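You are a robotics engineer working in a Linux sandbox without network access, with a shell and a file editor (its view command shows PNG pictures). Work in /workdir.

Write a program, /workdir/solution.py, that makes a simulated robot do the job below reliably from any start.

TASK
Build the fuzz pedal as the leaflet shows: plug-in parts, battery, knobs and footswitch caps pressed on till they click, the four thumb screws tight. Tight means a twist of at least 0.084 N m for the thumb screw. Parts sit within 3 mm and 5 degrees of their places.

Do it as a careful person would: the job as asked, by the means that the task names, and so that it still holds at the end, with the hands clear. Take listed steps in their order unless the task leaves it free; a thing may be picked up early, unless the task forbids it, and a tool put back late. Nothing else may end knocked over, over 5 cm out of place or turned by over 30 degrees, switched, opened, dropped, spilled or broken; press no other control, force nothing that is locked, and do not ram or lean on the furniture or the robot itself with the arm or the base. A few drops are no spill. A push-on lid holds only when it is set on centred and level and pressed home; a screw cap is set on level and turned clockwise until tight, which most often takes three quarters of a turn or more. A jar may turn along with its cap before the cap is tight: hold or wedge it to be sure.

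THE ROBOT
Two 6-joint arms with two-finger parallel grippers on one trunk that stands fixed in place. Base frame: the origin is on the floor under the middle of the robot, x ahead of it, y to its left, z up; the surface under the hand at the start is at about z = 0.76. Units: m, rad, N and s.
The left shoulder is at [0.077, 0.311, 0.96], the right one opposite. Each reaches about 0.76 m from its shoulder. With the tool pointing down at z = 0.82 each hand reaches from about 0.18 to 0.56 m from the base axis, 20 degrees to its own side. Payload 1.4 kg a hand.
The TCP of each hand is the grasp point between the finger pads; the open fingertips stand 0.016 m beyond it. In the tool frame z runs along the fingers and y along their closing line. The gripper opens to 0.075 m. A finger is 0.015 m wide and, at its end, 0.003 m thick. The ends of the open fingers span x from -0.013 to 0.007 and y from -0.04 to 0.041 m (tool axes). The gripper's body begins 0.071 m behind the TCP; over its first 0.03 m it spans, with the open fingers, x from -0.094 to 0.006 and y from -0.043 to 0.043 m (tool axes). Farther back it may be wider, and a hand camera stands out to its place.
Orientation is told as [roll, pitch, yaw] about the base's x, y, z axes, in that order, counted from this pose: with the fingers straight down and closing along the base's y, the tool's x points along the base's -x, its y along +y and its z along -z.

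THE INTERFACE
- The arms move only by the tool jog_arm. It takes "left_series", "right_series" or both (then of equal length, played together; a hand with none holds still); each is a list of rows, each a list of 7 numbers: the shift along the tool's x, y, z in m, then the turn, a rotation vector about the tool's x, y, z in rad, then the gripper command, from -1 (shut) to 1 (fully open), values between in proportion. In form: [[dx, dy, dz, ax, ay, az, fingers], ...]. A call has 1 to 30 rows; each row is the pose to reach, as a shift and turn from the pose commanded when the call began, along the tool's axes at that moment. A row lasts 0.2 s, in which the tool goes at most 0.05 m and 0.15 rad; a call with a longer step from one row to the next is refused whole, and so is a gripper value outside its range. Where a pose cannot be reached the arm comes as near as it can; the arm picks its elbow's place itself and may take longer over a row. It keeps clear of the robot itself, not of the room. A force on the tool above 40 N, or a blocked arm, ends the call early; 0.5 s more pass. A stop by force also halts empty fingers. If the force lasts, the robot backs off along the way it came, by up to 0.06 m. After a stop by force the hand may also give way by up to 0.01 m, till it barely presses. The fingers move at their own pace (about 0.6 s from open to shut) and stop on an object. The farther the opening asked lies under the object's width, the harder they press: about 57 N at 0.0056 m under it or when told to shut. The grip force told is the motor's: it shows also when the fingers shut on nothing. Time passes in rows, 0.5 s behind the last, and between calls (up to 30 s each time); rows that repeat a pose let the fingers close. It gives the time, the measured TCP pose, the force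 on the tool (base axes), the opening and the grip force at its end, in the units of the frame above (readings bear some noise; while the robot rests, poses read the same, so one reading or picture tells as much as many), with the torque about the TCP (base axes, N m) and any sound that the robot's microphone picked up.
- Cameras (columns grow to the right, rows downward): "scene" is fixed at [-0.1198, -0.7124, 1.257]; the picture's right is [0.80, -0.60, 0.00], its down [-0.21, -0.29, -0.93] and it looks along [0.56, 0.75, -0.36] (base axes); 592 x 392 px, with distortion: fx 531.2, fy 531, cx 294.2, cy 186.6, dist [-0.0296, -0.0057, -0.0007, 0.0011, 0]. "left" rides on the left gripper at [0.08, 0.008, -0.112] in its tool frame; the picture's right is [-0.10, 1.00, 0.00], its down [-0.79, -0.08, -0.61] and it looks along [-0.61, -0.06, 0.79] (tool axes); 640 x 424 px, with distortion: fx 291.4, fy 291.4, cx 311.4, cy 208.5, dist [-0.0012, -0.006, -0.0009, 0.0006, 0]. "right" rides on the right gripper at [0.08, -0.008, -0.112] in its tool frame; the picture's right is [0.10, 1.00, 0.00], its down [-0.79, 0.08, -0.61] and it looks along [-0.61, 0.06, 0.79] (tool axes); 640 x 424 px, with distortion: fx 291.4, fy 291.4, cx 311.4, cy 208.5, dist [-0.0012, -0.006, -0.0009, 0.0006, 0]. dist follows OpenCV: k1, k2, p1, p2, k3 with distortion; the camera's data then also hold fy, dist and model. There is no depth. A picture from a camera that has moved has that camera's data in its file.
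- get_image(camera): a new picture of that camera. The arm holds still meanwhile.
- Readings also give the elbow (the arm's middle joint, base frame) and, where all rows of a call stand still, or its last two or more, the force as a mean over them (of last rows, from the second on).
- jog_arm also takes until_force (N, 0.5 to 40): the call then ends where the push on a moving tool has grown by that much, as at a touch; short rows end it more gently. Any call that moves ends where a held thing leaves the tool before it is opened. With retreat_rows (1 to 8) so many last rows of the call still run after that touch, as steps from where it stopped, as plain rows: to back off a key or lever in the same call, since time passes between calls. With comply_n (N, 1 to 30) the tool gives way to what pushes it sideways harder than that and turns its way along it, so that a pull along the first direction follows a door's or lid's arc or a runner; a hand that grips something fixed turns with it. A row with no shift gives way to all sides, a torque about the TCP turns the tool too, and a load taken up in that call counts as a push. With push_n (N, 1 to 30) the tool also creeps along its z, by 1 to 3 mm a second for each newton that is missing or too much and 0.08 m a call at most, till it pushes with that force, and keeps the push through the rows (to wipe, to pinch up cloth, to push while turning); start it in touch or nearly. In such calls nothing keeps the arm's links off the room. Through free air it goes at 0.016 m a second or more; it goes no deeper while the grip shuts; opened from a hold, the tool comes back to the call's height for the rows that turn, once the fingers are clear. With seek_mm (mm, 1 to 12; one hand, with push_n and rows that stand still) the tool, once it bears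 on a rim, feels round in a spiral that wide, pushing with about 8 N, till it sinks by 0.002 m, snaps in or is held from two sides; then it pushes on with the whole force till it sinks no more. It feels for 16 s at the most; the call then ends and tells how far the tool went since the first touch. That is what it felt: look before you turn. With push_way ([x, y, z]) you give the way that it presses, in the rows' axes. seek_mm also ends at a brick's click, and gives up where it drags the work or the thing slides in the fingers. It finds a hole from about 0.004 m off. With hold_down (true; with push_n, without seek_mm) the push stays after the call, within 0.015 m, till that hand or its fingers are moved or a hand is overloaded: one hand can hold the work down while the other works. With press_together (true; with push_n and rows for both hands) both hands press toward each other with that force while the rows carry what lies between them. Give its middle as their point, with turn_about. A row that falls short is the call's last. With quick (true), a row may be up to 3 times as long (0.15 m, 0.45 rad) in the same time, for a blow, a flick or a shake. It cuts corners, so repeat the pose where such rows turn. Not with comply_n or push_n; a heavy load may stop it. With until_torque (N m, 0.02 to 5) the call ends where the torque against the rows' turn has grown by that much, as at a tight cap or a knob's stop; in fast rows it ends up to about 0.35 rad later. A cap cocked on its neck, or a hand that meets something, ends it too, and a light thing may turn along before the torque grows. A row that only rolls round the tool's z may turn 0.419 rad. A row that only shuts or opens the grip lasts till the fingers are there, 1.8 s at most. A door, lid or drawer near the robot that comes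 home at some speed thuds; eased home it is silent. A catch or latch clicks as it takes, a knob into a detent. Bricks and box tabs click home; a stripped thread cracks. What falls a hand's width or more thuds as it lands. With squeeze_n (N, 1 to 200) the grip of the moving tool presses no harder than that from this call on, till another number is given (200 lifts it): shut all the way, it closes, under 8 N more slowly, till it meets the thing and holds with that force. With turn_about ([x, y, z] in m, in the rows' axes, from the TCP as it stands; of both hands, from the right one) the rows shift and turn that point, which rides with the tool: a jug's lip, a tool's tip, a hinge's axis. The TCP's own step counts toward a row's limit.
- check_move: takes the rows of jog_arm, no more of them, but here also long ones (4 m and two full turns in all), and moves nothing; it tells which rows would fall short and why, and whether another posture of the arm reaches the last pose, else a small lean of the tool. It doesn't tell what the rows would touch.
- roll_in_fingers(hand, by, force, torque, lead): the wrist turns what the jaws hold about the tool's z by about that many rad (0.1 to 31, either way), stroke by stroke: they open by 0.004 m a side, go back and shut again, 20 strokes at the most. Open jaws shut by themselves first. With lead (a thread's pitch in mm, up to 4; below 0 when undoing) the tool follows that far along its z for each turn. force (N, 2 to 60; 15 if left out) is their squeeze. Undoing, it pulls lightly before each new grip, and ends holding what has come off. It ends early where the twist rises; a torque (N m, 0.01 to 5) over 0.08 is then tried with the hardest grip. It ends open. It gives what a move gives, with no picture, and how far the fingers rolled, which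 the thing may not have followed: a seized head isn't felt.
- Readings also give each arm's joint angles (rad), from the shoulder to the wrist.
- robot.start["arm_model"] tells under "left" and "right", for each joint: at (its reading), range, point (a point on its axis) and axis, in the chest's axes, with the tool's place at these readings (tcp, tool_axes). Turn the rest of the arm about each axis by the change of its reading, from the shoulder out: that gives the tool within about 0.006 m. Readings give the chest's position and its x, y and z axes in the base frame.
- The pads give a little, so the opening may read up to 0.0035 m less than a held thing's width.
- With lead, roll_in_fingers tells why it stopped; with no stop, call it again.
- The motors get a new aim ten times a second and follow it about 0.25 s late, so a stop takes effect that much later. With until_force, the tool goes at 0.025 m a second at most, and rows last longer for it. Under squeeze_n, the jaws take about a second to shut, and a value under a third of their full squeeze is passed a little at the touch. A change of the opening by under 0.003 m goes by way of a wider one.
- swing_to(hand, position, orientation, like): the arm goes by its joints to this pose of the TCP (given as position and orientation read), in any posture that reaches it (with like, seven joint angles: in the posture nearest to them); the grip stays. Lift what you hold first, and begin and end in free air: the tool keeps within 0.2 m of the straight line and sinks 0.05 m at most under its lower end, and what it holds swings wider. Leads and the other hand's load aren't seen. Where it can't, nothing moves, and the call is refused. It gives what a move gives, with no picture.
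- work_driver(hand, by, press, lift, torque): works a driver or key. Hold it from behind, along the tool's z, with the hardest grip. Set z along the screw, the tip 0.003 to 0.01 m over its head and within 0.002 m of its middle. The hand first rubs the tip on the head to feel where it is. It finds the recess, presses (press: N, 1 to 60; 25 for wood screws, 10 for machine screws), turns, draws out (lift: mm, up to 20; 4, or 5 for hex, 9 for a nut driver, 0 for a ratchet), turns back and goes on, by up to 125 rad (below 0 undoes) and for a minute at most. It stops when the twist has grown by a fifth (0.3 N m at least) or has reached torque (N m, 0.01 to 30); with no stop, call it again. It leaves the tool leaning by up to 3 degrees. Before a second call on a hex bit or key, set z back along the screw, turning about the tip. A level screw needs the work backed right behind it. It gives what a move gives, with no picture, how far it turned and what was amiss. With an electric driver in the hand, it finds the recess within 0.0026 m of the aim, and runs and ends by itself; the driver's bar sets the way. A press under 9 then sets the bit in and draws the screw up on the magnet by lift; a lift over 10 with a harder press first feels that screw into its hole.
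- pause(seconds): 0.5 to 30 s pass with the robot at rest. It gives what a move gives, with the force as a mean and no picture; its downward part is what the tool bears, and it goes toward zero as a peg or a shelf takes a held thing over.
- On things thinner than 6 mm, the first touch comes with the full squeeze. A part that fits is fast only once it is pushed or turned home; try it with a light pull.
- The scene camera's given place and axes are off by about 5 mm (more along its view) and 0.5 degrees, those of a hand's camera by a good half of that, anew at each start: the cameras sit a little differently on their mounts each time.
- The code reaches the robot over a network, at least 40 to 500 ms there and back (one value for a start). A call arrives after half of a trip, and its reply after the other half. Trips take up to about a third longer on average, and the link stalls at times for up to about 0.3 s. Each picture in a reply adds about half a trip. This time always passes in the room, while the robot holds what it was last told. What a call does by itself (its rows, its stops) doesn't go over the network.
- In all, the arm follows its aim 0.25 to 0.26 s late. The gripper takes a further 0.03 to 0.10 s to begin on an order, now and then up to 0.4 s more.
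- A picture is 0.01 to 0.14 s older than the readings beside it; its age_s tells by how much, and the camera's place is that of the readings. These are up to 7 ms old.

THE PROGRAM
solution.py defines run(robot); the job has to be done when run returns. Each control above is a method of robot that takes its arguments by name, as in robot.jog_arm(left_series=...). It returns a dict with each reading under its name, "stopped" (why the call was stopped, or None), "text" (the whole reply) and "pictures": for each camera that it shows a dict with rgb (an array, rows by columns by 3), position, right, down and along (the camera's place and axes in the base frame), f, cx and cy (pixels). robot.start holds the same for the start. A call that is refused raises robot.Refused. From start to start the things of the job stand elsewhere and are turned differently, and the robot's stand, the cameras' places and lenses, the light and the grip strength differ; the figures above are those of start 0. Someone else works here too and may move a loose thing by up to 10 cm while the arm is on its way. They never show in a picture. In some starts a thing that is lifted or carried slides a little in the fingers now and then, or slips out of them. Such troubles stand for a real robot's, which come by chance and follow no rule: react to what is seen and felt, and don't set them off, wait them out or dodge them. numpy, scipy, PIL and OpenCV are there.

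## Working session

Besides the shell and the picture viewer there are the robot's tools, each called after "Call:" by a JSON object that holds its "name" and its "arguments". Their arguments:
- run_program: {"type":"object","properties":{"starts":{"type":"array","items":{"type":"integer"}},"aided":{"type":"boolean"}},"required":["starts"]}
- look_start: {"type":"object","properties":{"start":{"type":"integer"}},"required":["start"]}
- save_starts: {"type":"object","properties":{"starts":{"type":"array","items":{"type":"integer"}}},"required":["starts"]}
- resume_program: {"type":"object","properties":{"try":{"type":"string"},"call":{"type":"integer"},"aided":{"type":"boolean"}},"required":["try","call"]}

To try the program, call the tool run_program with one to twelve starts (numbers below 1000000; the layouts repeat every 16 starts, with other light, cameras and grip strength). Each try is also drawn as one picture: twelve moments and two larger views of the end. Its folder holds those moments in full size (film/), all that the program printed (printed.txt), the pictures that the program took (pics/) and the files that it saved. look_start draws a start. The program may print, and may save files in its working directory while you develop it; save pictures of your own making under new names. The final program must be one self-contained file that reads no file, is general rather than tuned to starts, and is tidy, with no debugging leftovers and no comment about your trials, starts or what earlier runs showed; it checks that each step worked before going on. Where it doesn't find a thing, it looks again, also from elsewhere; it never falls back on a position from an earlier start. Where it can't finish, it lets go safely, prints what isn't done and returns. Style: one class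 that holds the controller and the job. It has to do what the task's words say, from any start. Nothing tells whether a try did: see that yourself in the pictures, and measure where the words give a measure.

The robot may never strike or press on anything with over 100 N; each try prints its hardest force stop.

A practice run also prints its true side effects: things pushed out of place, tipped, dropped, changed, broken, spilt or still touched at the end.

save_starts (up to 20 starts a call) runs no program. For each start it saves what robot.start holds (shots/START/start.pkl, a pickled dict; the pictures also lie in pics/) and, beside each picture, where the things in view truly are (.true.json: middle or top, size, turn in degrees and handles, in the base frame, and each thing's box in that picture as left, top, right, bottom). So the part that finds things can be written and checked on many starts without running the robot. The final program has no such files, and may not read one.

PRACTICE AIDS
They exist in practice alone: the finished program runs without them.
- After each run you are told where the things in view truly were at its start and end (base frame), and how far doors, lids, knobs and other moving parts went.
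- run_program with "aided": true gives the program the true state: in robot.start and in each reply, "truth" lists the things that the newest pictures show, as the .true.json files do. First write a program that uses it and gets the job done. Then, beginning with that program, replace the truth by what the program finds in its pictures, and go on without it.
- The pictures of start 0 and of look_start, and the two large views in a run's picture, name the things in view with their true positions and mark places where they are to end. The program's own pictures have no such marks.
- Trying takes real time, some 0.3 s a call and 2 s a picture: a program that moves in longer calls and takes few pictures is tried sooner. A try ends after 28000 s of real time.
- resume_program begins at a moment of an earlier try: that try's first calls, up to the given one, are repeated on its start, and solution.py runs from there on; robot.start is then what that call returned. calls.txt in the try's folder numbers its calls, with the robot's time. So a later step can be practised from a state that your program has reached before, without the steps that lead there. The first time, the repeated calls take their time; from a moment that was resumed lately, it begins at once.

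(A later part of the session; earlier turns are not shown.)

Call:
{"name": "run_program", "arguments": {"starts": [96,97,98,99,100,101,102,103,106,108,109,110]}}

```text
start 96: the program ran to its end; ended at 2575 s after 1118 calls; force stops 0; side effects: none; picture: runs/030_start96/film.png
truly, at the start (base frame, m): circuit board middle [0.618, 0.178, 0.817], turned -90.0 degrees; pedal face panel middle [0.589, -0.217, 0.805], turned -93.0 degrees; transistor middle [0.478, 0.139, 0.793], turned -103.0 degrees; capacitor middle [0.552, 0.09, 0.795], turned -123.0 degrees; capacitor middle [0.589, 0.256, 0.795], turned 116.0 degrees; amplifier chip middle [0.559, 0.134, 0.791], turned 69.0 degrees; relay middle [0.613, 0.101, 0.794], turned 38.0 degrees; pedal battery middle [0.489, 0.194, 0.8], turned 18.0 degrees; thumb screw middle [0.464, -0.138, 0.796], turned 177.0 degrees; thumb screw middle [0.461, -0.186, 0.796], turned 177.0 degrees; thumb screw middle [0.465, -0.253, 0.795], turned 28.0 degrees; thumb screw middle [0.456, -0.282, 0.796], turned 177.0 degrees; pedal knob middle [0.503, -0.14, 0.794], turned -93.0 degrees; pedal knob middle [0.499, -0.212, 0.794], turned -43.0 degrees; pedal knob middle [0.495, -0.284, 0.794], turned 7.0 degrees; footswitch cap middle [0.501, -0.176, 0.791], turned -93.0 degrees
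truly, at the end (base frame, m): circuit board middle [0.377, -0.115, 0.792], turned -112.0 degrees; pedal face panel middle [0.359, -0.107, 0.803], turned -112.0 degrees; transistor middle [0.344, -0.134, 0.781], turned 88.0 degrees; capacitor middle [0.365, -0.143, 0.786], turned -164.0 degrees; capacitor middle [0.389, -0.086, 0.784], turned -113.0 degrees; amplifier chip middle [0.356, -0.106, 0.78], turned 68.0 degrees; relay middle [0.377, -0.114, 0.783], turned 68.0 degrees; pedal battery middle [0.325, -0.093, 0.775], turned -111.0 degrees; thumb screw middle [0.336, -0.028, 0.801], turned 64.0 degrees; thumb screw middle [0.431, -0.067, 0.801], turned -138.0 degrees; thumb screw middle [0.382, -0.186, 0.801], turned 63.0 degrees; thumb screw middle [0.288, -0.148, 0.801], turned 158.0 degrees; pedal knob middle [0.384, -0.156, 0.809], turned -112.0 degrees; pedal knob middle [0.397, -0.123, 0.809], turned -111.0 degrees; pedal knob middle [0.411, -0.09, 0.809], turned -112.0 degrees; footswitch cap middle [0.316, -0.135, 0.814], turned 51.0 degrees
Setback: the fingers did not close on the chip.
Setback: the panel has slipped out of the fingers.
The pedal is built.

start 97: the program ran to its end; ended at 2299 s after 1021 calls; force stops 0; side effects: none; picture: runs/030_start97/film.png
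truly, at the start (base frame, m): circuit board middle [0.618, 0.178, 0.817], turned -90.0 degrees; pedal face panel middle [0.606, -0.218, 0.805], turned -90.0 degrees; transistor middle [0.52, 0.167, 0.793], turned 82.0 degrees; capacitor middle [0.581, 0.097, 0.795], turned -20.0 degrees; capacitor middle [0.468, 0.217, 0.795], turned 33.0 degrees; amplifier chip middle [0.489, 0.178, 0.792], turned -90.0 degrees; relay middle [0.627, 0.099, 0.794], turned 63.0 degrees; pedal battery middle [0.538, 0.218, 0.795], turned -86.0 degrees; thumb screw middle [0.475, -0.133, 0.795], turned -81.0 degrees; thumb screw middle [0.465, -0.177, 0.795], turned -8.0 degrees; thumb screw middle [0.477, -0.242, 0.796], turned 180.0 degrees; thumb screw middle [0.477, -0.29, 0.796], turned 180.0 degrees; pedal knob middle [0.516, -0.146, 0.794], turned -90.0 degrees; pedal knob middle [0.516, -0.218, 0.794], turned -40.0 degrees; pedal knob middle [0.516, -0.29, 0.794], turned 10.0 degrees; footswitch cap middle [0.516, -0.182, 0.791], turned -90.0 degrees
truly, at the end (base frame, m): circuit board middle [0.375, 0.017, 0.792], turned -90.0 degrees; pedal face panel middle [0.606, -0.218, 0.805], turned -90.0 degrees; transistor middle [0.519, 0.167, 0.793], turned 81.0 degrees; capacitor middle [0.375, 0.048, 0.783], turned 15.0 degrees; capacitor middle [0.374, -0.014, 0.783], turned -53.0 degrees; amplifier chip middle [0.363, 0.018, 0.778], turned -90.0 degrees; relay middle [0.626, 0.098, 0.794], turned 62.0 degrees; pedal battery middle [0.538, 0.218, 0.795], turned -87.0 degrees; thumb screw middle [0.475, -0.133, 0.795], turned -81.0 degrees; thumb screw middle [0.465, -0.177, 0.795], turned -8.0 degrees; thumb screw middle [0.477, -0.242, 0.796], turned 180.0 degrees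; thumb screw middle [0.477, -0.29, 0.796], turned 180.0 degrees; pedal knob middle [0.516, -0.146, 0.794], turned -90.0 degrees; pedal knob middle [0.516, -0.218, 0.794], turned -40.0 degrees; pedal knob middle [0.516, -0.29, 0.794], turned 10.0 degrees; footswitch cap middle [0.516, -0.182, 0.791], turned -90.0 degrees
Setback: the fingers did not close on the chip.
Setback: the chip does not click.
Setback: a chip is not to be found.
Setback: a chip is not to be found.
Setback: a chip is not to be found.
Setback: a chip is not to be found.
Not done: fit a chip, fit a relay, fit a transistor, fit a transistor, fit a battery, find the parts on the right, bring the enclosure near, fit a panel, fit a screw, fit a screw, fit a screw, fit a screw, tighten a screw, tighten a screw, tighten a screw, tighten a screw, fit a knob, fit a knob, fit a knob, fit a cap, fit a cap.

start 98: the program ran to its end; ended at 3446 s after 1408 calls; force stops 0; side effects: none; picture: runs/030_start98/film.png
truly, at the start (base frame, m): circuit board middle [0.618, 0.178, 0.817], turned -90.0 degrees; pedal face panel middle [0.606, -0.218, 0.805], turned -90.0 degrees; transistor middle [0.489, 0.246, 0.794], turned -90.0 degrees; transistor middle [0.489, 0.144, 0.794], turned -90.0 degrees; capacitor middle [0.555, 0.09, 0.795], turned 70.0 degrees; capacitor middle [0.609, 0.106, 0.795], turned -58.0 degrees; amplifier chip middle [0.645, 0.264, 0.791], turned -127.0 degrees; relay middle [0.538, 0.13, 0.795], turned -90.0 degrees; pedal battery middle [0.536, 0.232, 0.795], turned -40.0 degrees; thumb screw middle [0.477, -0.146, 0.796], turned -180.0 degrees; thumb screw middle [0.477, -0.194, 0.796], turned -180.0 degrees; thumb screw middle [0.477, -0.242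, 0.796], turned -180.0 degrees; thumb screw middle [0.477, -0.29, 0.796], turned -180.0 degrees; pedal knob middle [0.516, -0.146, 0.794], turned -90.0 degrees; pedal knob middle [0.516, -0.218, 0.794], turned -40.0 degrees; pedal knob middle [0.516, -0.29, 0.794], turned 10.0 degrees
truly, at the end (base frame, m): circuit board middle [0.391, -0.121, 0.792], turned -117.0 degrees; pedal face panel middle [0.374, -0.113, 0.803], turned -117.0 degrees; transistor middle [0.356, -0.138, 0.781], turned 30.0 degrees; transistor middle [0.384, -0.083, 0.781], turned 61.0 degrees; capacitor middle [0.377, -0.148, 0.783], turned 33.0 degrees; capacitor middle [0.405, -0.093, 0.783], turned -28.0 degrees; amplifier chip middle [0.37, -0.11, 0.779], turned -117.0 degrees; relay middle [0.391, -0.121, 0.783], turned -117.0 degrees; pedal battery middle [0.341, -0.096, 0.775], turned -117.0 degrees; thumb screw middle [0.358, -0.032, 0.801], turned -165.0 degrees; thumb screw middle [0.39, -0.193, 0.801], turned -175.0 degrees; thumb screw middle [0.449, -0.078, 0.801], turned -149.0 degrees; thumb screw middle [0.299, -0.147, 0.801], turned 107.0 degrees; pedal knob middle [0.41, -0.131, 0.809], turned -120.0 degrees; pedal knob middle [0.394, -0.163, 0.809], turned -116.0 degrees; pedal knob middle [0.427, -0.099, 0.809], turned -117.0 degrees
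The pedal is built.

start 99: the program ran to its end; ended at 1891 s after 782 calls; force stops 0; side effects: none; picture: runs/030_start99/film.png
truly, at the start (base frame, m): circuit board middle [0.618, 0.178, 0.817], turned -90.0 degrees; pedal face panel middle [0.606, -0.218, 0.805], turned -90.0 degrees; transistor middle [0.473, 0.18, 0.793], turned -140.0 degrees; transistor middle [0.538, 0.167, 0.793], turned 104.0 degrees; capacitor middle [0.564, 0.151, 0.795], turned 32.0 degrees; capacitor middle [0.463, 0.101, 0.791], turned -77.0 degrees; amplifier chip middle [0.625, 0.261, 0.791], turned -164.0 degrees; relay middle [0.592, 0.1, 0.794], turned -109.0 degrees; pedal battery middle [0.538, 0.218, 0.795], turned -86.0 degrees; thumb screw middle [0.477, -0.146, 0.796], turned -180.0 degrees; thumb screw middle [0.477, -0.194, 0.796], turned -180.0 degrees; thumb screw middle [0.463, -0.221, 0.795], turned 92.0 degrees; thumb screw middle [0.477, -0.29, 0.796], turned -180.0 degrees; pedal knob middle [0.516, -0.146, 0.794], turned -90.0 degrees; pedal knob middle [0.516, -0.218, 0.794], turned -40.0 degrees; pedal knob middle [0.516, -0.29, 0.794], turned 10.0 degrees
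truly, at the end (base frame, m): circuit board middle [0.376, 0.017, 0.792], turned -90.0 degrees; pedal face panel middle [0.606, -0.218, 0.805], turned -90.0 degrees; transistor middle [0.353, -0.013, 0.781], turned 119.0 degrees; transistor middle [0.482, 0.134, 0.791], turned -71.0 degrees; capacitor middle [0.376, 0.048, 0.783], turned -32.0 degrees; capacitor middle [0.375, -0.013, 0.784], turned -115.0 degrees; amplifier chip middle [0.353, 0.018, 0.78], turned 89.0 degrees; relay middle [0.376, 0.017, 0.783], turned -91.0 degrees; pedal battery middle [0.538, 0.221, 0.795], turned -88.0 degrees; thumb screw middle [0.477, -0.146, 0.796], turned 180.0 degrees; thumb screw middle [0.477, -0.194, 0.796], turned 180.0 degrees; thumb screw middle [0.463, -0.221, 0.795], turned 92.0 degrees; thumb screw middle [0.477, -0.29, 0.796], turned 180.0 degrees; pedal knob middle [0.516, -0.146, 0.794], turned -90.0 degrees; pedal knob middle [0.516, -0.218, 0.794], turned -40.0 degrees; pedal knob middle [0.516, -0.29, 0.794], turned 10.0 degrees
Setback: no grip takes the transistor where it is to go.
Setback: no grip takes the transistor where it is to go.
Setback: no grip takes the transistor where it is to go.
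Setback: a transistor is not to be found.
Setback: no grip takes the transistor where it is to go.
Setback: no grip takes the transistor where it is to go.
Not done: fit a transistor, fit a battery, find the parts on the right, bring the enclosure near, fit a panel, fit a screw, fit a screw, fit a screw, fit a screw, tighten a screw, tighten a screw, tighten a screw, tighten a screw, fit a knob, fit a knob, fit a knob, fit a cap, fit a cap.

start 100: the program ran to its end; ended at 2636 s after 1127 calls; force stops 0; side effects: none; picture: runs/030_start100/film.png
truly, at the start (base frame, m): circuit board middle [0.582, 0.197, 0.817], turned -93.0 degrees; pedal face panel middle [0.633, -0.212, 0.805], turned -91.0 degrees; transistor middle [0.435, 0.242, 0.793], turned 80.0 degrees; transistor middle [0.475, 0.124, 0.793], turned -80.0 degrees; capacitor middle [0.547, 0.287, 0.795], turned -132.0 degrees; capacitor middle [0.594, 0.116, 0.795], turned -92.0 degrees; amplifier chip middle [0.604, 0.277, 0.791], turned -144.0 degrees; relay middle [0.443, 0.281, 0.794], turned -92.0 degrees; pedal battery middle [0.492, 0.272, 0.795], turned -49.0 degrees; thumb screw middle [0.503, -0.152, 0.795], turned 180.0 degrees; thumb screw middle [0.504, -0.187, 0.796], turned 179.0 degrees; thumb screw middle [0.497, -0.224, 0.795], turned 167.0 degrees; thumb screw middle [0.49, -0.277, 0.795], turned 72.0 degrees; pedal knob middle [0.543, -0.139, 0.794], turned -91.0 degrees; pedal knob middle [0.543, -0.211, 0.794], turned -41.0 degrees; pedal knob middle [0.542, -0.283, 0.794], turned 9.0 degrees
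truly, at the end (base frame, m): circuit board middle [0.385, -0.089, 0.792], turned -103.0 degrees; pedal face panel middle [0.366, -0.084, 0.803], turned -103.0 degrees; transistor middle [0.355, -0.114, 0.781], turned -87.0 degrees; transistor middle [0.37, -0.053, 0.781], turned 117.0 degrees; capacitor middle [0.378, -0.119, 0.784], turned 166.0 degrees; capacitor middle [0.392, -0.059, 0.784], turned -75.0 degrees; amplifier chip middle [0.362, -0.083, 0.78], turned 77.0 degrees; relay middle [0.385, -0.089, 0.783], turned -103.0 degrees; pedal battery middle [0.33, -0.076, 0.775], turned -103.0 degrees; thumb screw middle [0.402, -0.158, 0.801], turned 40.0 degrees; thumb screw middle [0.331, -0.01, 0.801], turned -107.0 degrees; thumb screw middle [0.43, -0.032, 0.801], turned -169.0 degrees; thumb screw middle [0.303, -0.136, 0.801], turned 59.0 degrees; pedal knob middle [0.398, -0.129, 0.809], turned -100.0 degrees; pedal knob middle [0.406, -0.094, 0.809], turned -104.0 degrees; pedal knob middle [0.415, -0.059, 0.809], turned -102.0 degrees
The pedal is built.

start 101: the program ran to its end; ended at 1376 s after 652 calls; force stops 0; side effects: none; picture: runs/030_start101/film.png
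truly, at the start (base frame, m): circuit board middle [0.618, 0.178, 0.817], turned -90.0 degrees; pedal face panel middle [0.593, -0.21, 0.805], turned -89.0 degrees; transistor middle [0.521, 0.102, 0.793], turned -74.0 degrees; capacitor middle [0.493, 0.264, 0.795], turned 156.0 degrees; capacitor middle [0.629, 0.265, 0.795], turned 141.0 degrees; amplifier chip middle [0.488, 0.114, 0.798], turned -99.0 degrees; relay middle [0.561, 0.131, 0.794], turned 30.0 degrees; pedal battery middle [0.538, 0.218, 0.795], turned -86.0 degrees; thumb screw middle [0.463, -0.14, 0.796], turned -179.0 degrees; thumb screw middle [0.464, -0.188, 0.796], turned -179.0 degrees; thumb screw middle [0.464, -0.236, 0.796], turned -179.0 degrees; thumb screw middle [0.465, -0.284, 0.796], turned -179.0 degrees; pedal knob middle [0.502, -0.139, 0.794], turned -89.0 degrees; pedal knob middle [0.503, -0.211, 0.794], turned -39.0 degrees; pedal knob middle [0.504, -0.283, 0.794], turned 11.0 degrees; footswitch cap middle [0.502, -0.175, 0.791], turned -89.0 degrees
truly, at the end (base frame, m): circuit board middle [0.388, 0.016, 0.792], turned -90.0 degrees; pedal face panel middle [0.593, -0.21, 0.805], turned -89.0 degrees; transistor middle [0.521, 0.102, 0.793], turned -74.0 degrees; capacitor middle [0.388, -0.015, 0.783], turned -45.0 degrees; capacitor middle [0.411, 0.028, 0.782], turned -74.0 degrees; amplifier chip middle [0.488, 0.114, 0.798], turned -99.0 degrees; relay middle [0.561, 0.131, 0.794], turned 30.0 degrees; pedal battery middle [0.538, 0.218, 0.795], turned -86.0 degrees; thumb screw middle [0.463, -0.14, 0.796], turned -179.0 degrees; thumb screw middle [0.464, -0.188, 0.796], turned -179.0 degrees; thumb screw middle [0.464, -0.236, 0.796], turned -179.0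 degrees; thumb screw middle [0.465, -0.284, 0.796], turned -179.0 degrees; pedal knob middle [0.502, -0.139, 0.794], turned -89.0 degrees; pedal knob middle [0.503, -0.211, 0.794], turned -39.0 degrees; pedal knob middle [0.504, -0.283, 0.794], turned 11.0 degrees; footswitch cap middle [0.502, -0.175, 0.791], turned -89.0 degrees
Setback: the capacitor does not click.
Setback: the capacitor lies where it cannot be gripped.
Setback: the capacitor lies where it cannot be gripped.
Setback: the capacitor lies where it cannot be gripped.
Setback: a capacitor is not to be found.
Setback: the capacitor lies where it cannot be gripped.
Not done: fit a capacitor, fit a chip, fit a relay, fit a transistor, fit a transistor, fit a battery, find the parts on the right, bring the enclosure near, fit a panel, fit a screw, fit a screw, fit a screw, fit a screw, tighten a screw, tighten a screw, tighten a screw, tighten a screw, fit a knob, fit a knob, fit a knob, fit a cap, fit a cap.

start 102: the program ran to its end; ended at 2798 s after 1233 calls; force stops 0; side effects: none; picture: runs/030_start102/film.png
truly, at the start (base frame, m): circuit board middle [0.618, 0.178, 0.817], turned -90.0 degrees; pedal face panel middle [0.606, -0.218, 0.805], turned -90.0 degrees; transistor middle [0.489, 0.246, 0.794], turned -90.0 degrees; transistor middle [0.545, 0.146, 0.793], turned 44.0 degrees; capacitor middle [0.497, 0.203, 0.795], turned -5.0 degrees; capacitor middle [0.602, 0.104, 0.795], turned 6.0 degrees; amplifier chip middle [0.473, 0.145, 0.791], turned 94.0 degrees; relay middle [0.536, 0.11, 0.795], turned 38.0 degrees; pedal battery middle [0.538, 0.218, 0.795], turned -86.0 degrees; thumb screw middle [0.477, -0.146, 0.796], turned -180.0 degrees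; thumb screw middle [0.477, -0.194, 0.796], turned -180.0 degrees; thumb screw middle [0.474, -0.258, 0.795], turned 172.0 degrees; thumb screw middle [0.477, -0.29, 0.796], turned -180.0 degrees; pedal knob middle [0.516, -0.146, 0.794], turned -90.0 degrees; pedal knob middle [0.516, -0.218, 0.794], turned -40.0 degrees; pedal knob middle [0.516, -0.29, 0.794], turned 10.0 degrees
truly, at the end (base frame, m): circuit board middle [0.381, -0.087, 0.792], turned -100.0 degrees; pedal face panel middle [0.363, -0.083, 0.803], turned -99.0 degrees; transistor middle [0.353, -0.113, 0.781], turned 141.0 degrees; transistor middle [0.364, -0.052, 0.781], turned 8.0 degrees; capacitor middle [0.376, -0.117, 0.785], turned -105.0 degrees; capacitor middle [0.387, -0.056, 0.785], turned 47.0 degrees; amplifier chip middle [0.359, -0.083, 0.78], turned 80.0 degrees; pedal battery middle [0.326, -0.076, 0.775], turned -99.0 degrees; thumb screw middle [0.323, -0.011, 0.801], turned 176.0 degrees; thumb screw middle [0.424, -0.027, 0.801], turned -8.0 degrees; thumb screw middle [0.302, -0.138, 0.801], turned 133.0 degrees; thumb screw middle [0.402, -0.155, 0.801], turned -111.0 degrees; pedal knob middle [0.403, -0.091, 0.809], turned -99.0 degrees; pedal knob middle [0.397, -0.126, 0.809], turned -98.0 degrees; pedal knob middle [0.409, -0.055, 0.809], turned -100.0 degrees; footswitch cap middle [0.326, -0.119, 0.814], turned -95.0 degrees
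Setback: the fingers do not get down to the enclosure.
Setback: the fingers did not close on the transistor.
Setback: the panel has slipped out of the fingers.
The pedal is built.

start 103: the program ran to its end; ended at 2564 s after 1110 calls; force stops 0; side effects: none; picture: runs/030_start103/film.png
truly, at the start (base frame, m): circuit board middle [0.618, 0.178, 0.817], turned -90.0 degrees; pedal face panel middle [0.6, -0.216, 0.805], turned -89.0 degrees; transistor middle [0.654, 0.102, 0.793], turned -108.0 degrees; transistor middle [0.592, 0.099, 0.793], turned 157.0 degrees; capacitor middle [0.467, 0.137, 0.795], turned 93.0 degrees; capacitor middle [0.489, 0.11, 0.796], turned -90.0 degrees; amplifier chip middle [0.537, 0.163, 0.791], turned 55.0 degrees; relay middle [0.557, 0.11, 0.794], turned -155.0 degrees; pedal battery middle [0.538, 0.218, 0.795], turned -86.0 degrees; thumb screw middle [0.47, -0.146, 0.796], turned -179.0 degrees; thumb screw middle [0.471, -0.194, 0.796], turned -179.0 degrees; thumb screw middle [0.471, -0.242, 0.796], turned -179.0 degrees; thumb screw middle [0.472, -0.29, 0.796], turned -179.0 degrees; pedal knob middle [0.509, -0.146, 0.794], turned -89.0 degrees; pedal knob middle [0.51, -0.218, 0.794], turned -39.0 degrees; pedal knob middle [0.511, -0.29, 0.794], turned 11.0 degrees
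truly, at the end (base frame, m): circuit board middle [0.377, -0.115, 0.792], turned -119.0 degrees; pedal face panel middle [0.36, -0.105, 0.803], turned -118.0 degrees; transistor middle [0.342, -0.131, 0.782], turned 84.0 degrees; capacitor middle [0.362, -0.142, 0.784], turned -16.0 degrees; capacitor middle [0.392, -0.087, 0.784], turned 64.0 degrees; amplifier chip middle [0.357, -0.103, 0.781], turned 61.0 degrees; relay middle [0.377, -0.115, 0.783], turned -119.0 degrees; pedal battery middle [0.328, -0.087, 0.775], turned -119.0 degrees; thumb screw middle [0.285, -0.137, 0.801], turned 83.0 degrees; thumb screw middle [0.375, -0.186, 0.801], turned -141.0 degrees; thumb screw middle [0.436, -0.073, 0.801], turned -105.0 degrees; thumb screw middle [0.347, -0.024, 0.801], turned -147.0 degrees; pedal knob middle [0.414, -0.094, 0.809], turned -118.0 degrees; pedal knob middle [0.397, -0.125, 0.809], turned -118.0 degrees; pedal knob middle [0.379, -0.157, 0.809], turned -119.0 degrees; footswitch cap middle [0.354, -0.054, 0.814], turned 127.0 degrees
The pedal is built.

start 106: the program ran to its end; ended at 3308 s after 1286 calls; force stops 0; side effects: none; picture: runs/030_start106/film.png
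truly, at the start (base frame, m): circuit board middle [0.618, 0.178, 0.817], turned -90.0 degrees; pedal face panel middle [0.603, -0.21, 0.805], turned -88.0 degrees; transistor middle [0.573, 0.101, 0.793], turned -72.0 degrees; transistor middle [0.504, 0.15, 0.793], turned -93.0 degrees; capacitor middle [0.646, 0.1, 0.795], turned -48.0 degrees; capacitor middle [0.466, 0.097, 0.795], turned 30.0 degrees; amplifier chip middle [0.543, 0.104, 0.791], turned 18.0 degrees; relay middle [0.556, 0.161, 0.796], turned -125.0 degrees; pedal battery middle [0.538, 0.218, 0.795], turned -86.0 degrees; thumb screw middle [0.471, -0.143, 0.796], turned -178.0 degrees; thumb screw middle [0.473, -0.191, 0.796], turned -178.0 degrees; thumb screw middle [0.467, -0.227, 0.795], turned 59.0 degrees; thumb screw middle [0.476, -0.287, 0.796], turned -178.0 degrees; pedal knob middle [0.51, -0.142, 0.794], turned -88.0 degrees; pedal knob middle [0.513, -0.213, 0.794], turned -38.0 degrees; pedal knob middle [0.515, -0.285, 0.794], turned 12.0 degrees
truly, at the end (base frame, m): circuit board middle [0.355, -0.089, 0.792], turned -109.0 degrees; pedal face panel middle [0.337, -0.083, 0.803], turned -109.0 degrees; transistor middle [0.323, -0.111, 0.782], turned -157.0 degrees; capacitor middle [0.365, -0.059, 0.783], turned -12.0 degrees; capacitor middle [0.345, -0.118, 0.784], turned -107.0 degrees; amplifier chip middle [0.333, -0.081, 0.78], turned 71.0 degrees; relay middle [0.355, -0.089, 0.783], turned -109.0 degrees; pedal battery middle [0.302, -0.071, 0.775], turned -110.0 degrees; thumb screw middle [0.407, -0.039, 0.801], turned 55.0 degrees; thumb screw middle [0.364, -0.161, 0.801], turned -160.0 degrees; thumb screw middle [0.268, -0.127, 0.801], turned 79.0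 degrees; thumb screw middle [0.31, -0.006, 0.801], turned -139.0 degrees; pedal knob middle [0.388, -0.062, 0.809], turned -111.0 degrees; pedal knob middle [0.376, -0.096, 0.809], turned -109.0 degrees; pedal knob middle [0.364, -0.13, 0.809], turned -109.0 degrees; footswitch cap middle [0.323, -0.033, 0.814], turned 142.0 degrees
Setback: the pedal is not where it was.
The pedal is built.

start 108: the program ran to its end; ended at 2613 s after 1198 calls; force stops 0; side effects: none; picture: runs/030_start108/film.png
truly, at the start (base frame, m): circuit board middle [0.618, 0.178, 0.817], turned -90.0 degrees; pedal face panel middle [0.606, -0.218, 0.805], turned -90.0 degrees; transistor middle [0.474, 0.208, 0.793], turned 50.0 degrees; transistor middle [0.575, 0.09, 0.793], turned -80.0 degrees; capacitor middle [0.544, 0.167, 0.795], turned -107.0 degrees; capacitor middle [0.485, 0.155, 0.795], turned -83.0 degrees; amplifier chip middle [0.577, 0.266, 0.791], turned 167.0 degrees; relay middle [0.64, 0.096, 0.794], turned 104.0 degrees; pedal battery middle [0.538, 0.218, 0.795], turned -86.0 degrees; thumb screw middle [0.477, -0.146, 0.796], turned -180.0 degrees; thumb screw middle [0.477, -0.194, 0.796], turned -180.0 degrees; thumb screw middle [0.477, -0.242, 0.796], turned -180.0 degrees; thumb screw middle [0.477, -0.29, 0.796], turned -180.0 degrees; pedal knob middle [0.516, -0.146, 0.794], turned -90.0 degrees; pedal knob middle [0.516, -0.218, 0.794], turned -40.0 degrees; pedal knob middle [0.516, -0.29, 0.794], turned 10.0 degrees
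truly, at the end (base frame, m): circuit board middle [0.349, -0.091, 0.792], turned -101.0 degrees; pedal face panel middle [0.33, -0.087, 0.803], turned -100.0 degrees; transistor middle [0.32, -0.117, 0.781], turned 24.0 degrees; capacitor middle [0.355, -0.061, 0.784], turned 37.0 degrees; capacitor middle [0.343, -0.121, 0.784], turned -143.0 degrees; amplifier chip middle [0.326, -0.087, 0.78], turned 79.0 degrees; relay middle [0.349, -0.091, 0.783], turned 79.0 degrees; pedal battery middle [0.294, -0.081, 0.775], turned -100.0 degrees; thumb screw middle [0.291, -0.015, 0.801], turned -171.0 degrees; thumb screw middle [0.392, -0.033, 0.801], turned -136.0 degrees; thumb screw middle [0.369, -0.16, 0.801], turned -139.0 degrees; thumb screw middle [0.269, -0.142, 0.801], turned -140.0 degrees; pedal knob middle [0.37, -0.095, 0.809], turned -99.0 degrees; pedal knob middle [0.377, -0.06, 0.809], turned -99.0 degrees; pedal knob middle [0.364, -0.13, 0.809], turned -99.0 degrees; footswitch cap middle [0.293, -0.124, 0.814], turned 132.0 degrees
The pedal is built.

start 109: the program ran to its end; ended at 2693 s after 1126 calls; force stops 0; side effects: none; picture: runs/030_start109/film.png
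truly, at the start (base frame, m): circuit board middle [0.618, 0.178, 0.817], turned -90.0 degrees; pedal face panel middle [0.602, -0.214, 0.805], turned -90.0 degrees; transistor middle [0.562, 0.13, 0.793], turned -99.0 degrees; transistor middle [0.624, 0.094, 0.793], turned -31.0 degrees; capacitor middle [0.635, 0.262, 0.795], turned 59.0 degrees; capacitor middle [0.655, 0.092, 0.795], turned 73.0 degrees; amplifier chip middle [0.502, 0.089, 0.791], turned -22.0 degrees; relay middle [0.56, 0.246, 0.794], turned -17.0 degrees; pedal battery middle [0.497, 0.236, 0.799], turned -36.0 degrees; thumb screw middle [0.474, -0.142, 0.796], turned 180.0 degrees; thumb screw middle [0.476, -0.178, 0.795], turned 49.0 degrees; thumb screw middle [0.46, -0.215, 0.795], turned -158.0 degrees; thumb screw middle [0.461, -0.3, 0.795], turned -162.0 degrees; pedal knob middle [0.513, -0.142, 0.794], turned -90.0 degrees; pedal knob middle [0.512, -0.214, 0.794], turned -40.0 degrees; pedal knob middle [0.464, -0.256, 0.794], turned -99.0 degrees
truly, at the end (base frame, m): circuit board middle [0.389, -0.089, 0.792], turned -95.0 degrees; pedal face panel middle [0.37, -0.087, 0.803], turned -95.0 degrees; transistor middle [0.363, -0.118, 0.782], turned -11.0 degrees; capacitor middle [0.386, -0.12, 0.784], turned 6.0 degrees; capacitor middle [0.391, -0.058, 0.783], turned 143.0 degrees; amplifier chip middle [0.366, -0.087, 0.78], turned -95.0 degrees; relay middle [0.389, -0.089, 0.783], turned 85.0 degrees; pedal battery middle [0.333, -0.084, 0.775], turned -94.0 degrees; thumb screw middle [0.415, -0.156, 0.801], turned -165.0 degrees; thumb screw middle [0.324, -0.019, 0.801], turned -68.0 degrees; thumb screw middle [0.314, -0.147, 0.801], turned 128.0 degrees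; thumb screw middle [0.426, -0.027, 0.801], turned -162.0 degrees; pedal knob middle [0.407, -0.126, 0.809], turned -94.0 degrees; pedal knob middle [0.411, -0.091, 0.809], turned -96.0 degrees; pedal knob middle [0.414, -0.055, 0.809], turned -96.0 degrees; footswitch cap middle [0.343, -0.043, 0.814], turned -30.0 degrees
The pedal is built.

start 110: the program ran to its end; ended at 2643 s after 1135 calls; force stops 0; side effects: none; picture: runs/030_start110/film.png
truly, at the start (base frame, m): circuit board middle [0.618, 0.178, 0.817], turned -90.0 degrees; pedal face panel middle [0.606, -0.218, 0.805], turned -90.0 degrees; transistor middle [0.489, 0.144, 0.794], turned -90.0 degrees; capacitor middle [0.514, 0.108, 0.795], turned -119.0 degrees; capacitor middle [0.489, 0.174, 0.796], turned -168.0 degrees; amplifier chip middle [0.583, 0.093, 0.791], turned 177.0 degrees; relay middle [0.645, 0.265, 0.794], turned -174.0 degrees; pedal battery middle [0.538, 0.218, 0.795], turned -86.0 degrees; thumb screw middle [0.477, -0.146, 0.796], turned 180.0 degrees; thumb screw middle [0.465, -0.202, 0.795], turned -128.0 degrees; thumb screw middle [0.477, -0.242, 0.796], turned 180.0 degrees; thumb screw middle [0.477, -0.29, 0.796], turned 180.0 degrees; pedal knob middle [0.516, -0.146, 0.794], turned -90.0 degrees; pedal knob middle [0.516, -0.218, 0.794], turned -40.0 degrees; pedal knob middle [0.516, -0.29, 0.794], turned 10.0 degrees; footswitch cap middle [0.516, -0.182, 0.791], turned -90.0 degrees
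truly, at the end (base frame, m): circuit board middle [0.372, -0.082, 0.792], turned -96.0 degrees; pedal face panel middle [0.353, -0.08, 0.803], turned -95.0 degrees; transistor middle [0.352, -0.049, 0.781], turned -155.0 degrees; transistor middle [0.346, -0.111, 0.781], turned -65.0 degrees; capacitor middle [0.375, -0.052, 0.784], turned 9.0 degrees; capacitor middle [0.369, -0.113, 0.784], turned -159.0 degrees; amplifier chip middle [0.349, -0.08, 0.78], turned 84.0 degrees; relay middle [0.372, -0.082, 0.783], turned 84.0 degrees; pedal battery middle [0.316, -0.076, 0.775], turned -96.0 degrees; thumb screw middle [0.308, -0.011, 0.801], turned -123.0 degrees; thumb screw middle [0.296, -0.139, 0.801], turned -160.0 degrees; thumb screw middle [0.398, -0.149, 0.801], turned 121.0 degrees; thumb screw middle [0.41, -0.02, 0.801], turned 89.0 degrees; pedal knob middle [0.39, -0.121, 0.809], turned -96.0 degrees; pedal knob middle [0.394, -0.085, 0.809], turned -97.0 degrees; pedal knob middle [0.398, -0.049, 0.809], turned -97.0 degrees
The pedal is built.
```

```bash
cd /workdir && for s in 97 99 101; do echo == $s; wc -l runs/030_start$s/calls.txt; ls runs/030_start$s/pics | wc -l; done; head -5 runs/030_start97/calls.txt; cat src/g_handle.py
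```

```text
== 97
1021 runs/030_start97/calls.txt
840
== 99
782 runs/030_start99/calls.txt
552
== 101
652 runs/030_start101/calls.txt
460
1 3.9 s jog_arm
2 4.0 s get_image
3 7.8 s jog_arm
4 8.0 s get_image
5 10.4 s jog_arm

    # ------------------------------------------------------------ planning

    def height_maps(self, left_out=None):
        """The heights of what stands on the table, widened and raised by each of the margins."""
        heights = np.full(MAP_SIZE, self.table.pose[2, 3], np.float32)
        solids = [apply(thing.pose, corners) for thing in self.others(left_out) if thing.parent.name != "hand"
                  for corners in thing.shape.corners]
        solids += [apply(hand.tray.pose, NEIGHBOURS[hand.side]) for hand in self.hands if hand.tray.pose is not None]
        solids += [hand.arm.base + COLUMN for hand in self.hands]
        for points in sorted(solids, key=lambda each: each[:, 2].max()):
            outline = cv2.convexHull(((points[:, 1::-1] - MAP_CORNER[::-1]) / MM * 8).astype(np.int32))
            cv2.fillConvexPoly(heights, outline, float(points[:, 2].max()), shift=3)
        discs = [np.hypot(*np.mgrid[-7:8, -7:8]) <= side for side, _ in MARGINS]
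        return np.array([cv2.dilate(heights, disc.astype(np.uint8)) + below * MM for disc, (_, below) in zip(discs, MARGINS)])

    def rate(self, hand, tools, openings, maps):
        """How well the arm can hold each of these poses of the tool; minus infinity where it cannot."""
        def gaps(poses, points, margins):
            points = np.c_[points, np.ones(len(points))].T.astype(np.float32)
            x, y, z = np.moveaxis(poses[:, :3].astype(np.float32) @ points, 1, 0)
            rows, columns = (np.clip((each - start) / MM + 0.5, 0, size - 1).astype(np.int32)
                             for each, start, size in zip((x, y), MAP_CORNER, MAP_SIZE))
            return [z - maps[margin, rows, columns] for margin in margins]

        room = joint_room(hand.arm, joints_for(hand.arm, tools))
        lean = np.arccos(np.clip(-tools[:, 2, 2], -1, 1)) / DEG
        scores = np.where(room > 0.07, np.minimum(room / 0.3, 1) - np.abs(tools[:, 2, 1]) * 3 - np.square(lean / 60), -np.inf)
        openings = np.broadcast_to(openings, scores.shape)
        for opening in np.unique(openings):
            points = np.vstack([gripper_points(round(opening / MM)), apply(hand.camera.local, hand.camera.shape.skin[::3])])
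            margins = np.digitize(-points[:, 2], (2 * MM, 50 * MM))
            for share in (slice(None, None, 23), slice(None)):
                chosen = np.nonzero((openings == opening) & (scores > -np.inf))[0]
                for index in np.array_split(chosen, len(chosen) // 1500 + 1):
                    needed, wanted = gaps(tools[index], points[share], (margins[share], margins[share] + 1))
                    scores[index[(needed < 0).any(1)]] = -np.inf
                    if share.step is None:
                        scores[index] += sum(0.3 * (wanted[:, margins == each] > 0).all(1) for each in range(3))
        return scores

    def rate_places(self, hand, grips, chosen, places, maps, room, open_maps=None):
        """For each of a thing's places and each chosen grip, how well the hand holds it there, with that room to open."""
        scores = np.full((len(places), len(grips.poses)), -np.inf)
        for place, row in zip(places, scores):
            rises = place[2, :3] @ grips.poses[:, :3, 1:3]
            which = np.nonzero(chosen & (np.abs(rises[:, 0]) < 0.45) & (rises[:, 1] < -0.5))[0]
            if len(which):
                tools, widths = place @ grips.poses[which], grips.widths[which]
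                rates = self.rate(hand, tools, np.minimum(widths + room, WIDEST), maps if open_maps is None else open_maps)
                good = np.isfinite(rates)
                row[which[good]] = (rates[good] + self.rate(hand, shifted(tools[good], -UP * MM), widths[good] - MM, maps)) / 2
        return scores

    def rests(self, hand, thing, near, turns):
        """Poses with these turns in which the thing stands on a bare patch near that point, if there is one."""
        deck = hand.tray if near[0] > 0.45 else self.table
        heights = self.height_maps(thing)[0] - deck.pose[2, 3]
        spots = np.array(list(itertools.product(np.arange(-0.03, 0.035, 0.005), np.arange(-0.12, 0.125, 0.005))))
        cells = tuple(((spots + near * np.sign(hand.arm.base[:2]) - MAP_CORNER) / MM).astype(int).T)
        bare, borne = (cv2.distanceTransform(each.astype(np.uint8), cv2.DIST_L2, 3)[cells] * MM - thing.shape.reach
                       for each in (heights < 2.5 * MM, heights > -2.5 * MM))
        worth = np.where((bare > 0) & (borne > 0), 3 * np.minimum(bare, 0.07) - np.abs(spots) @ (2, 1), -np.inf)
        spot = np.r_[spots[worth.argmax()] + near * np.sign(hand.arm.base[:2]), deck.pose[2, 3]]
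        return [frame(spot - np.r_[each[:2] @ thing.shape.middle, (thing.shape.skin @ each[2]).min()], each)
                for each in turns if np.isfinite(worth).any()]

    def detours(self, hand, thing, maps, leaving):
        """Rests for the thing, and how well each grip leads by way of each of them to the grips that are rated in `leaving`.

        A thing that stands on its head may also be let go short of lying flat, so that it sinks onto its side.
        """
        def rate_rests(turns):
            places = [place for near in RESTS for place in self.rests(hand, thing, near, turns)]
            return places, self.rate_places(hand, grips, grips.firmness > -0.7, places, maps, 9 * MM) + grips.firmness - 4

        grips, inverted = grips_for(thing.name), thing.pose[2, 2] < -0.5
        upright = list(about_z(np.arange(0, 360, 20) * DEG))
        lying = [] if thing.name in DECKS else [each for each in resting_turns(thing.name) if abs(each[2, 2]) < 0.5]
        turns = lying + [each @ about_z(np.pi) for each in lying if len(grips.spins) > 1]
        turns = upright * (thing.name != "screw") + turns + [each @ TOOL_DOWN for each in upright if inverted]
        places, holds = rate_rests(turns)
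        tipped, drops = rate_rests([turn(np.cross(UP, each[:, 2]) * TIPPING) @ each for each in turns if inverted])
        for regrip in range(3 + inverted):
            onward = (holds + leaving).max(1, keepdims=True)
            scores = np.vstack([holds + onward, drops + onward[:len(drops)] - 10])
            leaving = np.maximum(leaving, scores.max(0))
        return places + tipped, scores

    def plan(self, hand, thing, goals):
        """A grip with which the thing can be taken to one of the goals, or else to a rest on the way there."""
        grips, maps, pointed = grips_for(thing.name), self.height_maps(thing), thing.name == "knob"
        starts = shifted(thing.pose, UP * 0.5 * MM) @ grips.spins
        for room, open_maps in ((9 * MM, self.height_maps()), (6 * MM, maps), (3 * MM, maps)):
            taking = self.rate_places(hand, grips, True, starts, maps, room, open_maps) + grips.firmness
            if np.isfinite(taking).any():
                break
        else:
            raise Setback(f"the {thing.name} lies where it cannot be gripped")
        places = (np.array(goals)[:, None] @ grips.spins).reshape(-1, 4, 4)
        upright = grips.poses[:, 2, 2] < -np.cos(MOST_LEAN.get(thing.name, 42) * DEG)
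        leaving = self.rate_places(hand, grips, upright, places, maps, 5 * MM)
        scores = leaving + (taking if pointed else taking.max(0))
        direct = np.isfinite(scores).any()
        if not direct:
            places, scores = self.detours(hand, thing, maps, leaving.max(0))
            scores += taking.max(0)
        if not np.isfinite(scores).any():
            raise Setback(f"no grip takes the {thing.name} where it is to go")
        place, index = np.unravel_index(scores.argmax(), scores.shape)
        spin = grips.spins[place if direct and pointed else taking[:, index].argmax()]
        return Record(tool=spin @ grips.poses[index], width=grips.widths[index], contact=apply(spin, grips.contacts[index]),
                      room=room, direct=direct, place=places[place] @ inverse(spin))

    def viewpoints(self, hand, thing, count, skip=0):
        """Poses of the tool from which its camera sees the thing well, each from another side, but for the best few."""
        point = apply(thing.pose, thing.shape.middle)
        bearings, leans, distances, dips = np.reshape(np.meshgrid(
            np.arange(-90, 91, 15) * DEG, np.arange(0, 41, 8) * DEG,
            np.arange(0.13, 0.25, 0.015) + thing.shape.reach / 2, (0, 0.35)), (4, -1))
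        rotations = leaning(np.arctan2(*(point - hand.arm.base)[1::-1]) + 0 * leans, leans) @ about_z(-bearings)
        sights = (rotations @ about_y(dips) @ SIGHT_LINE)
        eyes = point - sights * distances[:, None]
        tools = frame(eyes - rotations @ hand.mount[:3, 3], rotations)
        usable = np.isfinite(self.rate(hand, shifted(tools, -12 * MM * UP), WIDEST, self.height_maps()))
        tools, eyes, sights, worth = tools[usable], eyes[usable], sights[usable], 1 / distances[usable]
        points = apply(thing.pose, thing.shape.skin[::len(thing.shape.skin) // 20 + 1])
        for other in self.others(thing):
            back = inverse(other.pose)
            if np.linalg.norm(apply(other.pose, other.shape.middle) - point) < other.shape.reach + 0.06:
                worth *= [1.02 - hidden_by(other.shape, apply(back, points), eye).mean() for eye in apply(back, eyes)]
        chosen = []
        for _ in range(min(skip + count, len(tools))):
            chosen.append(np.argmax(worth * (0.4 - sights[:, 2])))
            worth *= ramp(np.linalg.norm(sights - sights[chosen[-1]], axis=1), 0, 0.9)
        return sorted(tools[chosen[skip:]], key=lambda tool: np.linalg.norm(step_between(hand.pose, tool)[3:]))

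    # ------------------------------------------------------------ handling

    def inspect(self, hand, thing):
        """Looks at a small loose thing from close by and works out afresh how it rests; tells whether it is there."""
        point, views, best = apply(thing.pose, thing.shape.middle), [], None
        for attempt in range(2):
            views += self.tour(hand, self.viewpoints(hand, thing, 3, len(views)))
            fits = self.candidates(thing, views, point[:2], [0.006 + thing.shape.reach / 2] * 2, [thing.pose])
            if not fits or fits[0].merit < LEAST_MERIT / 2:
                return False
            if best and np.linalg.norm((best.pose - fits[0].pose)[:3, 2:] * (0.01, 1)) < 2.5 * MM:
                fits[0].merit = max(fits[0].merit, best.merit)
            best = fits[0]
            rivals = [fit.merit for fit in fits if fit.pose[:3, 2] @ best.pose[:3, 2] < 0.8]
            if best.merit > max(SURE_MERIT, max(rivals, default=0) + 5):
                break
        if best.merit < LEAST_MERIT or best.tinted < LEAST_TINTED or best.support < LEAST_SUPPORT - 0.13:
            return False
        self.put(thing, self.table, best.pose, best.doubt + doubt(5, 0.3, 0, 20))
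        self.level(thing)
        self.take_in(views[-1], thing, best)
        for other in hand.parts:
            if other.pose is not None and other is not thing and not other.fitted and other.name not in ("transistor", "chip"):
                if np.linalg.norm(apply(other.pose, other.shape.middle) - point) < other.shape.reach + 0.045:
                    self.loosen(other, doubt(2, 0.3, 0.3, 4))
                    for view in views:
                        self.measure(view, other)
        return thing.name != "knob" or tilt_of(thing.pose) > 60 * DEG or self.read_pointer(thing, views)

    def level(self, thing):
        """Where a thing is all but flat on the ground, takes it to be just so."""
        up = thing.pose[2, :3]
        flat = unit(up * (np.abs(up) > 0.11))
        pose = thing.pose @ frame(thing.shape.middle, turn(np.cross(flat, up))) @ frame(-thing.shape.middle)
        fall = self.ground(apply(pose, [thing.shape.middle]), thing)[0] - apply(pose, thing.shape.skin)[:, 2].min()
        if abs(fall) < 1.5 * MM and abs(flat[2]) % 0.999 < 0.002:
            self.put(thing, self.table, shifted(pose, UP * fall), doubt(5, 0.5, 0.5, 20))

    def tour(self, hand, tools, *things):
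        """Takes a picture from each of these poses of the tool."""
        views = []
        for tool in tools:
            self.travel(hand, tool, WIDEST)
            self.look(hand, *things)
            views.append(self.views[-1])
        return views

    def grip(self, hand, thing, grip):
        """Closes the fingers on the thing."""
        opening = min(grip.width + grip.room, WIDEST)
        tool = thing.pose @ grip.tool
        rise = apply(thing.pose, grip.contact)[2] + 16 * MM - apply(tool, (0, 0, FINGER_END * MM))[2]
        self.travel(hand, shifted(tool, UP * rise), opening)
        if not self.look(hand, thing) and thing.name in DECKS:
            raise Setback(f"the {thing.name} is not where it was")
        tool, pinch = thing.pose @ grip.tool, apply(inverse(grip.tool), grip.contact)
        self.settle(hand, shifted(tool, UP * rise), np.r_[[MM] * 2, 3 * MM, [2 * DEG] * 3])
        self.glide(hand, shifted(tool, UP * MM), pace=0.004)
        for tries, leeway in ((2, 8 * MM), (12, 4 * MM)):
            if (hand.pose - tool)[2, 3] < leeway:
                self.settle(hand, tool, np.r_[[0.6 * MM] * 3, [1.5 * DEG] * 3], pinch, tries)
        if (hand.pose - tool)[2, 3] > 2.2 * MM:
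            raise Setback(f"the fingers do not get down to the {thing.name}")
        self.jog(hand, [hand.command] * 2, 0.0, squeeze_n=GENTLE_SQUEEZE)
        self.jog(hand, [hand.command], squeeze_n=FULL_SQUEEZE)
        if not -4 * MM < hand.width - grip.width < 0.5 * MM:
            thing.tilt = 90 * DEG * (tilt_of(thing.pose) < 45 * DEG)
            raise Setback(f"the fingers did not close on the {thing.name}")
        local = inverse(hand.pose) @ thing.pose
        closing, contact = local[:3, :3] @ grip.tool[:3, 1], apply(local, grip.contact)
        if HANDLES[thing.name][0][2] == "round" and abs(grip.tool[2, 1]) < 0.5:
            closing = unit(np.array([0, 1, 0]) - local[1, 2] * local[:3, 2])
        local = frame(contact * [1, 0, 1], turn(np.cross(closing, (0, 1, 0))) @ local[:3, :3]) @ frame(-grip.contact)
        self.put(thing, hand, hand.pose @ local, PINCH_DOUBT, grip.contact)
        hand.held, hand.held_width, thing.misses = thing, hand.width, 0

    def let_go(self, hand, base):
        """Opens the fingers a little and lifts them clear; the thing now rides on the base."""
        thing = hand.held
        self.relax(hand)
        self.attach(thing, base)
        self.loosen(thing, doubt(0.7, 1, 2, 2))
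        hand.held = None
        self.relax(hand, min(hand.width + 7 * MM, WIDEST))
        self.glide(hand, shifted(hand.pose, UP * 0.02), pace=0.005)

    def lift(self, hand, height=0.03):
        self.glide(hand, shifted(hand.pose, UP * height), pace=0.005, learning=0)
        self.check_hold(hand)

    def check_hold(self, hand):
        """Looks how the thing sits in the fingers now; a small one counts as slid only where the picture is plain."""
        thing = hand.held
        if hand.width < hand.held_width - 2.5 * MM:
            raise Setback(f"the {thing.name} has slipped out of the fingers")
        self.look(hand)
        view = self.views[-1]
        if thing.name in DECKS:
            self.loosen(thing, doubt(0.2, 0.6, 1, 0.5))
            self.measure(view, thing)
            return
        lever = carried(thing.pose[:3, 3] - apply(hand.pose, thing.pivot), hand.pose[:3, :3])
        sights = [(view, self.blockers(view, thing, thing.pose[:3, 3]))]
        kept, slid = (match(sights, thing.shape, thing.pose, lever @ spread @ lever.T) for spread in (PINCH_DOUBT, SLIDE_DOUBT))
        if kept.support < 0.3 and slid.support > 0.52 and slid.merit > kept.merit + 6:
            self.put(thing, hand, thing.pose, SLIDE_DOUBT, apply(inverse(thing.local), thing.pivot))
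            self.take_in(view, thing, slid)
        if thing.name == "knob" and tilt_of(thing.pose) < 30 * DEG:
            self.read_pointer(thing, [view])

    def set_down(self, hand, place):
        """Leaves the held thing at this place on the table."""
        thing = hand.held
        self.travel(hand, shifted(place, UP * 8 * MM) @ inverse(thing.local))
        self.check_hold(hand)
        self.glide(hand, shifted(place, -UP * 2 * MM) @ inverse(thing.local), pace=0.002, learning=0)
        self.let_go(hand, self.table)
        thing.tilt = tilt_of(place)

    # ------------------------------------------------------------ fitting

    @staticmethod
    def miss(seat, thing):
        return step_between(seat.base.pose @ seat.place, thing.pose)

    @staticmethod
    def hold_over(hand, seat, rise, offset=(0, 0)):
        """The tool's pose that has the held thing that high over its seat."""
        return shifted(seat.base.pose @ seat.place, (*offset, rise)) @ inverse(hand.held.local)

    def line_up(self, hand, seat, rise, offset=(0, 0)):
        """Brings the held thing to that height over its seat, as exactly as the arm can."""
        goal = self.hold_over(hand, seat, rise, offset)
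        tolerance = np.r_[0.35 * MM, 0.35 * MM, 0.7 * MM, 1.2 * DEG, 1.2 * DEG, seat.play * DEG]
        if np.linalg.norm(step_between(hand.pose, goal)[:3]) > 2.5 * MM:
            self.glide(hand, goal, pace=0.004)
        self.settle(hand, goal, tolerance, hand.held.local[:3, 3])

    def aim(self, hand):
        """Looks at the held part and tells whether the pedal shows where it was."""
        self.check_hold(hand)
        return any(self.views[-1].fits.get(id(thing), Record(taken=False)).taken for thing in self.known(*LANDMARKS)
                   if thing is self.pedal or thing.parent is self.pedal)

    def enter(self, hand, seat):
        """Brings the held part over its seat and lowers it past each rim on the way in."""
        self.clicked = False
        self.travel(hand, self.hold_over(hand, seat, seat.rims[0] + 12 * MM))
        if not self.aim(hand):
            raise Setback("the pedal is not where it was")
        if seat.name == "screw":
            self.touch_off(hand, seat)
        self.line_up(hand, seat, seat.rims[0] + 4 * MM)
        for rim in seat.rims:
            self.pass_rim(hand, seat, rim)

    def touch_off(self, hand, seat):
        """Touches the panel beside the hole with the screw's tip, which tells how far that stands out of the fingers."""
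        thing, rim = hand.held, seat.rims[0]
        beside = seat.base.pose[:2, :2] @ np.sign(seat.place[:2, 3]) * -5.5 * MM
        self.glide(hand, self.hold_over(hand, seat, rim + 4 * MM, beside), pace=0.004)
        self.glide(hand, self.hold_over(hand, seat, rim - 5 * MM, beside), pace=0.0015, learning=0)
        self.press(hand, thing.pose[:3, 3], seat.nudges)
        touching = shifted(thing.pose, UP * (rim - self.miss(seat, thing)[2]))
        self.put(thing, hand, touching, PINCH_DOUBT, apply(inverse(thing.local), thing.pivot))
        self.glide(hand, shifted(hand.pose, UP * 4 * MM), pace=0.002, learning=0)

    def pass_rim(self, hand, seat, rim):
        """Lowers the held part and presses it in; where it meets the rim at that height, it tries again close by."""
        thing = hand.held
        for offset in PECKS:
            self.aim(hand)
            stuck = self.miss(seat, thing)[2] < rim - MM
            if not stuck:
                self.line_up(hand, seat, rim + 1.8 * MM, offset)
            self.glide(hand, self.hold_over(hand, seat, rim - 4 * MM, offset), pace=0.001, learning=0)
            if self.miss(seat, thing)[2] > rim - BITE:
                self.press(hand, thing.pose[:3, 3], seat.nudges)
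            if not self.clicked and (stuck or self.miss(seat, thing)[2] < rim - BITE):
                if not seat.forces:
                    return
                self.glide(hand, shifted(hand.pose, -UP * (self.miss(seat, thing)[2] + 2 * MM)), pace=0.002, learning=0)
                self.press(hand, thing.pose[:3, 3], seat.forces)
            if self.clicked or stuck:
                return
            self.glide(hand, shifted(hand.pose, UP * 4 * MM), pace=0.002, learning=0)
        raise Setback(f"the {thing.name} does not go in")

    def press(self, hand, point, forces):
        """Presses down on the point with each of the forces in turn, till there is a click, and eases off."""
        for force in forces:
            if self.clicked or self.push(hand, point, -np.outer([force - 2, force, force], UP))["stopped"]:
                break
        self.push(hand, point, -np.outer([8, 8, 1, 1] if self.clicked else [1, 1], UP))

    def press_home(self, hand, seat):
        """Presses with the shut fingertips on a part that is in its seat but has not clicked."""
        thing = seat.thing
        top = apply(thing.pose, (0, 0, thing.shape.high[2]))
        yaws, leans = np.reshape(np.meshgrid(np.arange(0, 360, 15) * DEG, np.arange(0, 21, 5) * DEG), (2, -1))
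        tools = frame(top, leaning(yaws, leans)) @ frame(-FINGERTIPS)
        tool = tools[self.rate(hand, shifted(tools, -2 * MM * UP), 0.0, self.height_maps(thing)).argmax()]
        self.travel(hand, shifted(tool, UP * 8 * MM), 0.0)
        self.look(hand)
        tool = shifted(tool, apply(thing.pose, (0, 0, thing.shape.high[2])) - top)
        self.settle(hand, shifted(tool, UP * 3 * MM), np.r_[[0.6 * MM] * 2, MM, [3 * DEG] * 3], FINGERTIPS)
        self.glide(hand, shifted(tool, -UP * 2 * MM), pace=0.002, learning=0)
        self.press(hand, apply(hand.pose, FINGERTIPS), [*seat.forces, 34])
        self.glide(hand, shifted(hand.pose, UP * 0.02), pace=0.005)
        return self.clicked
```

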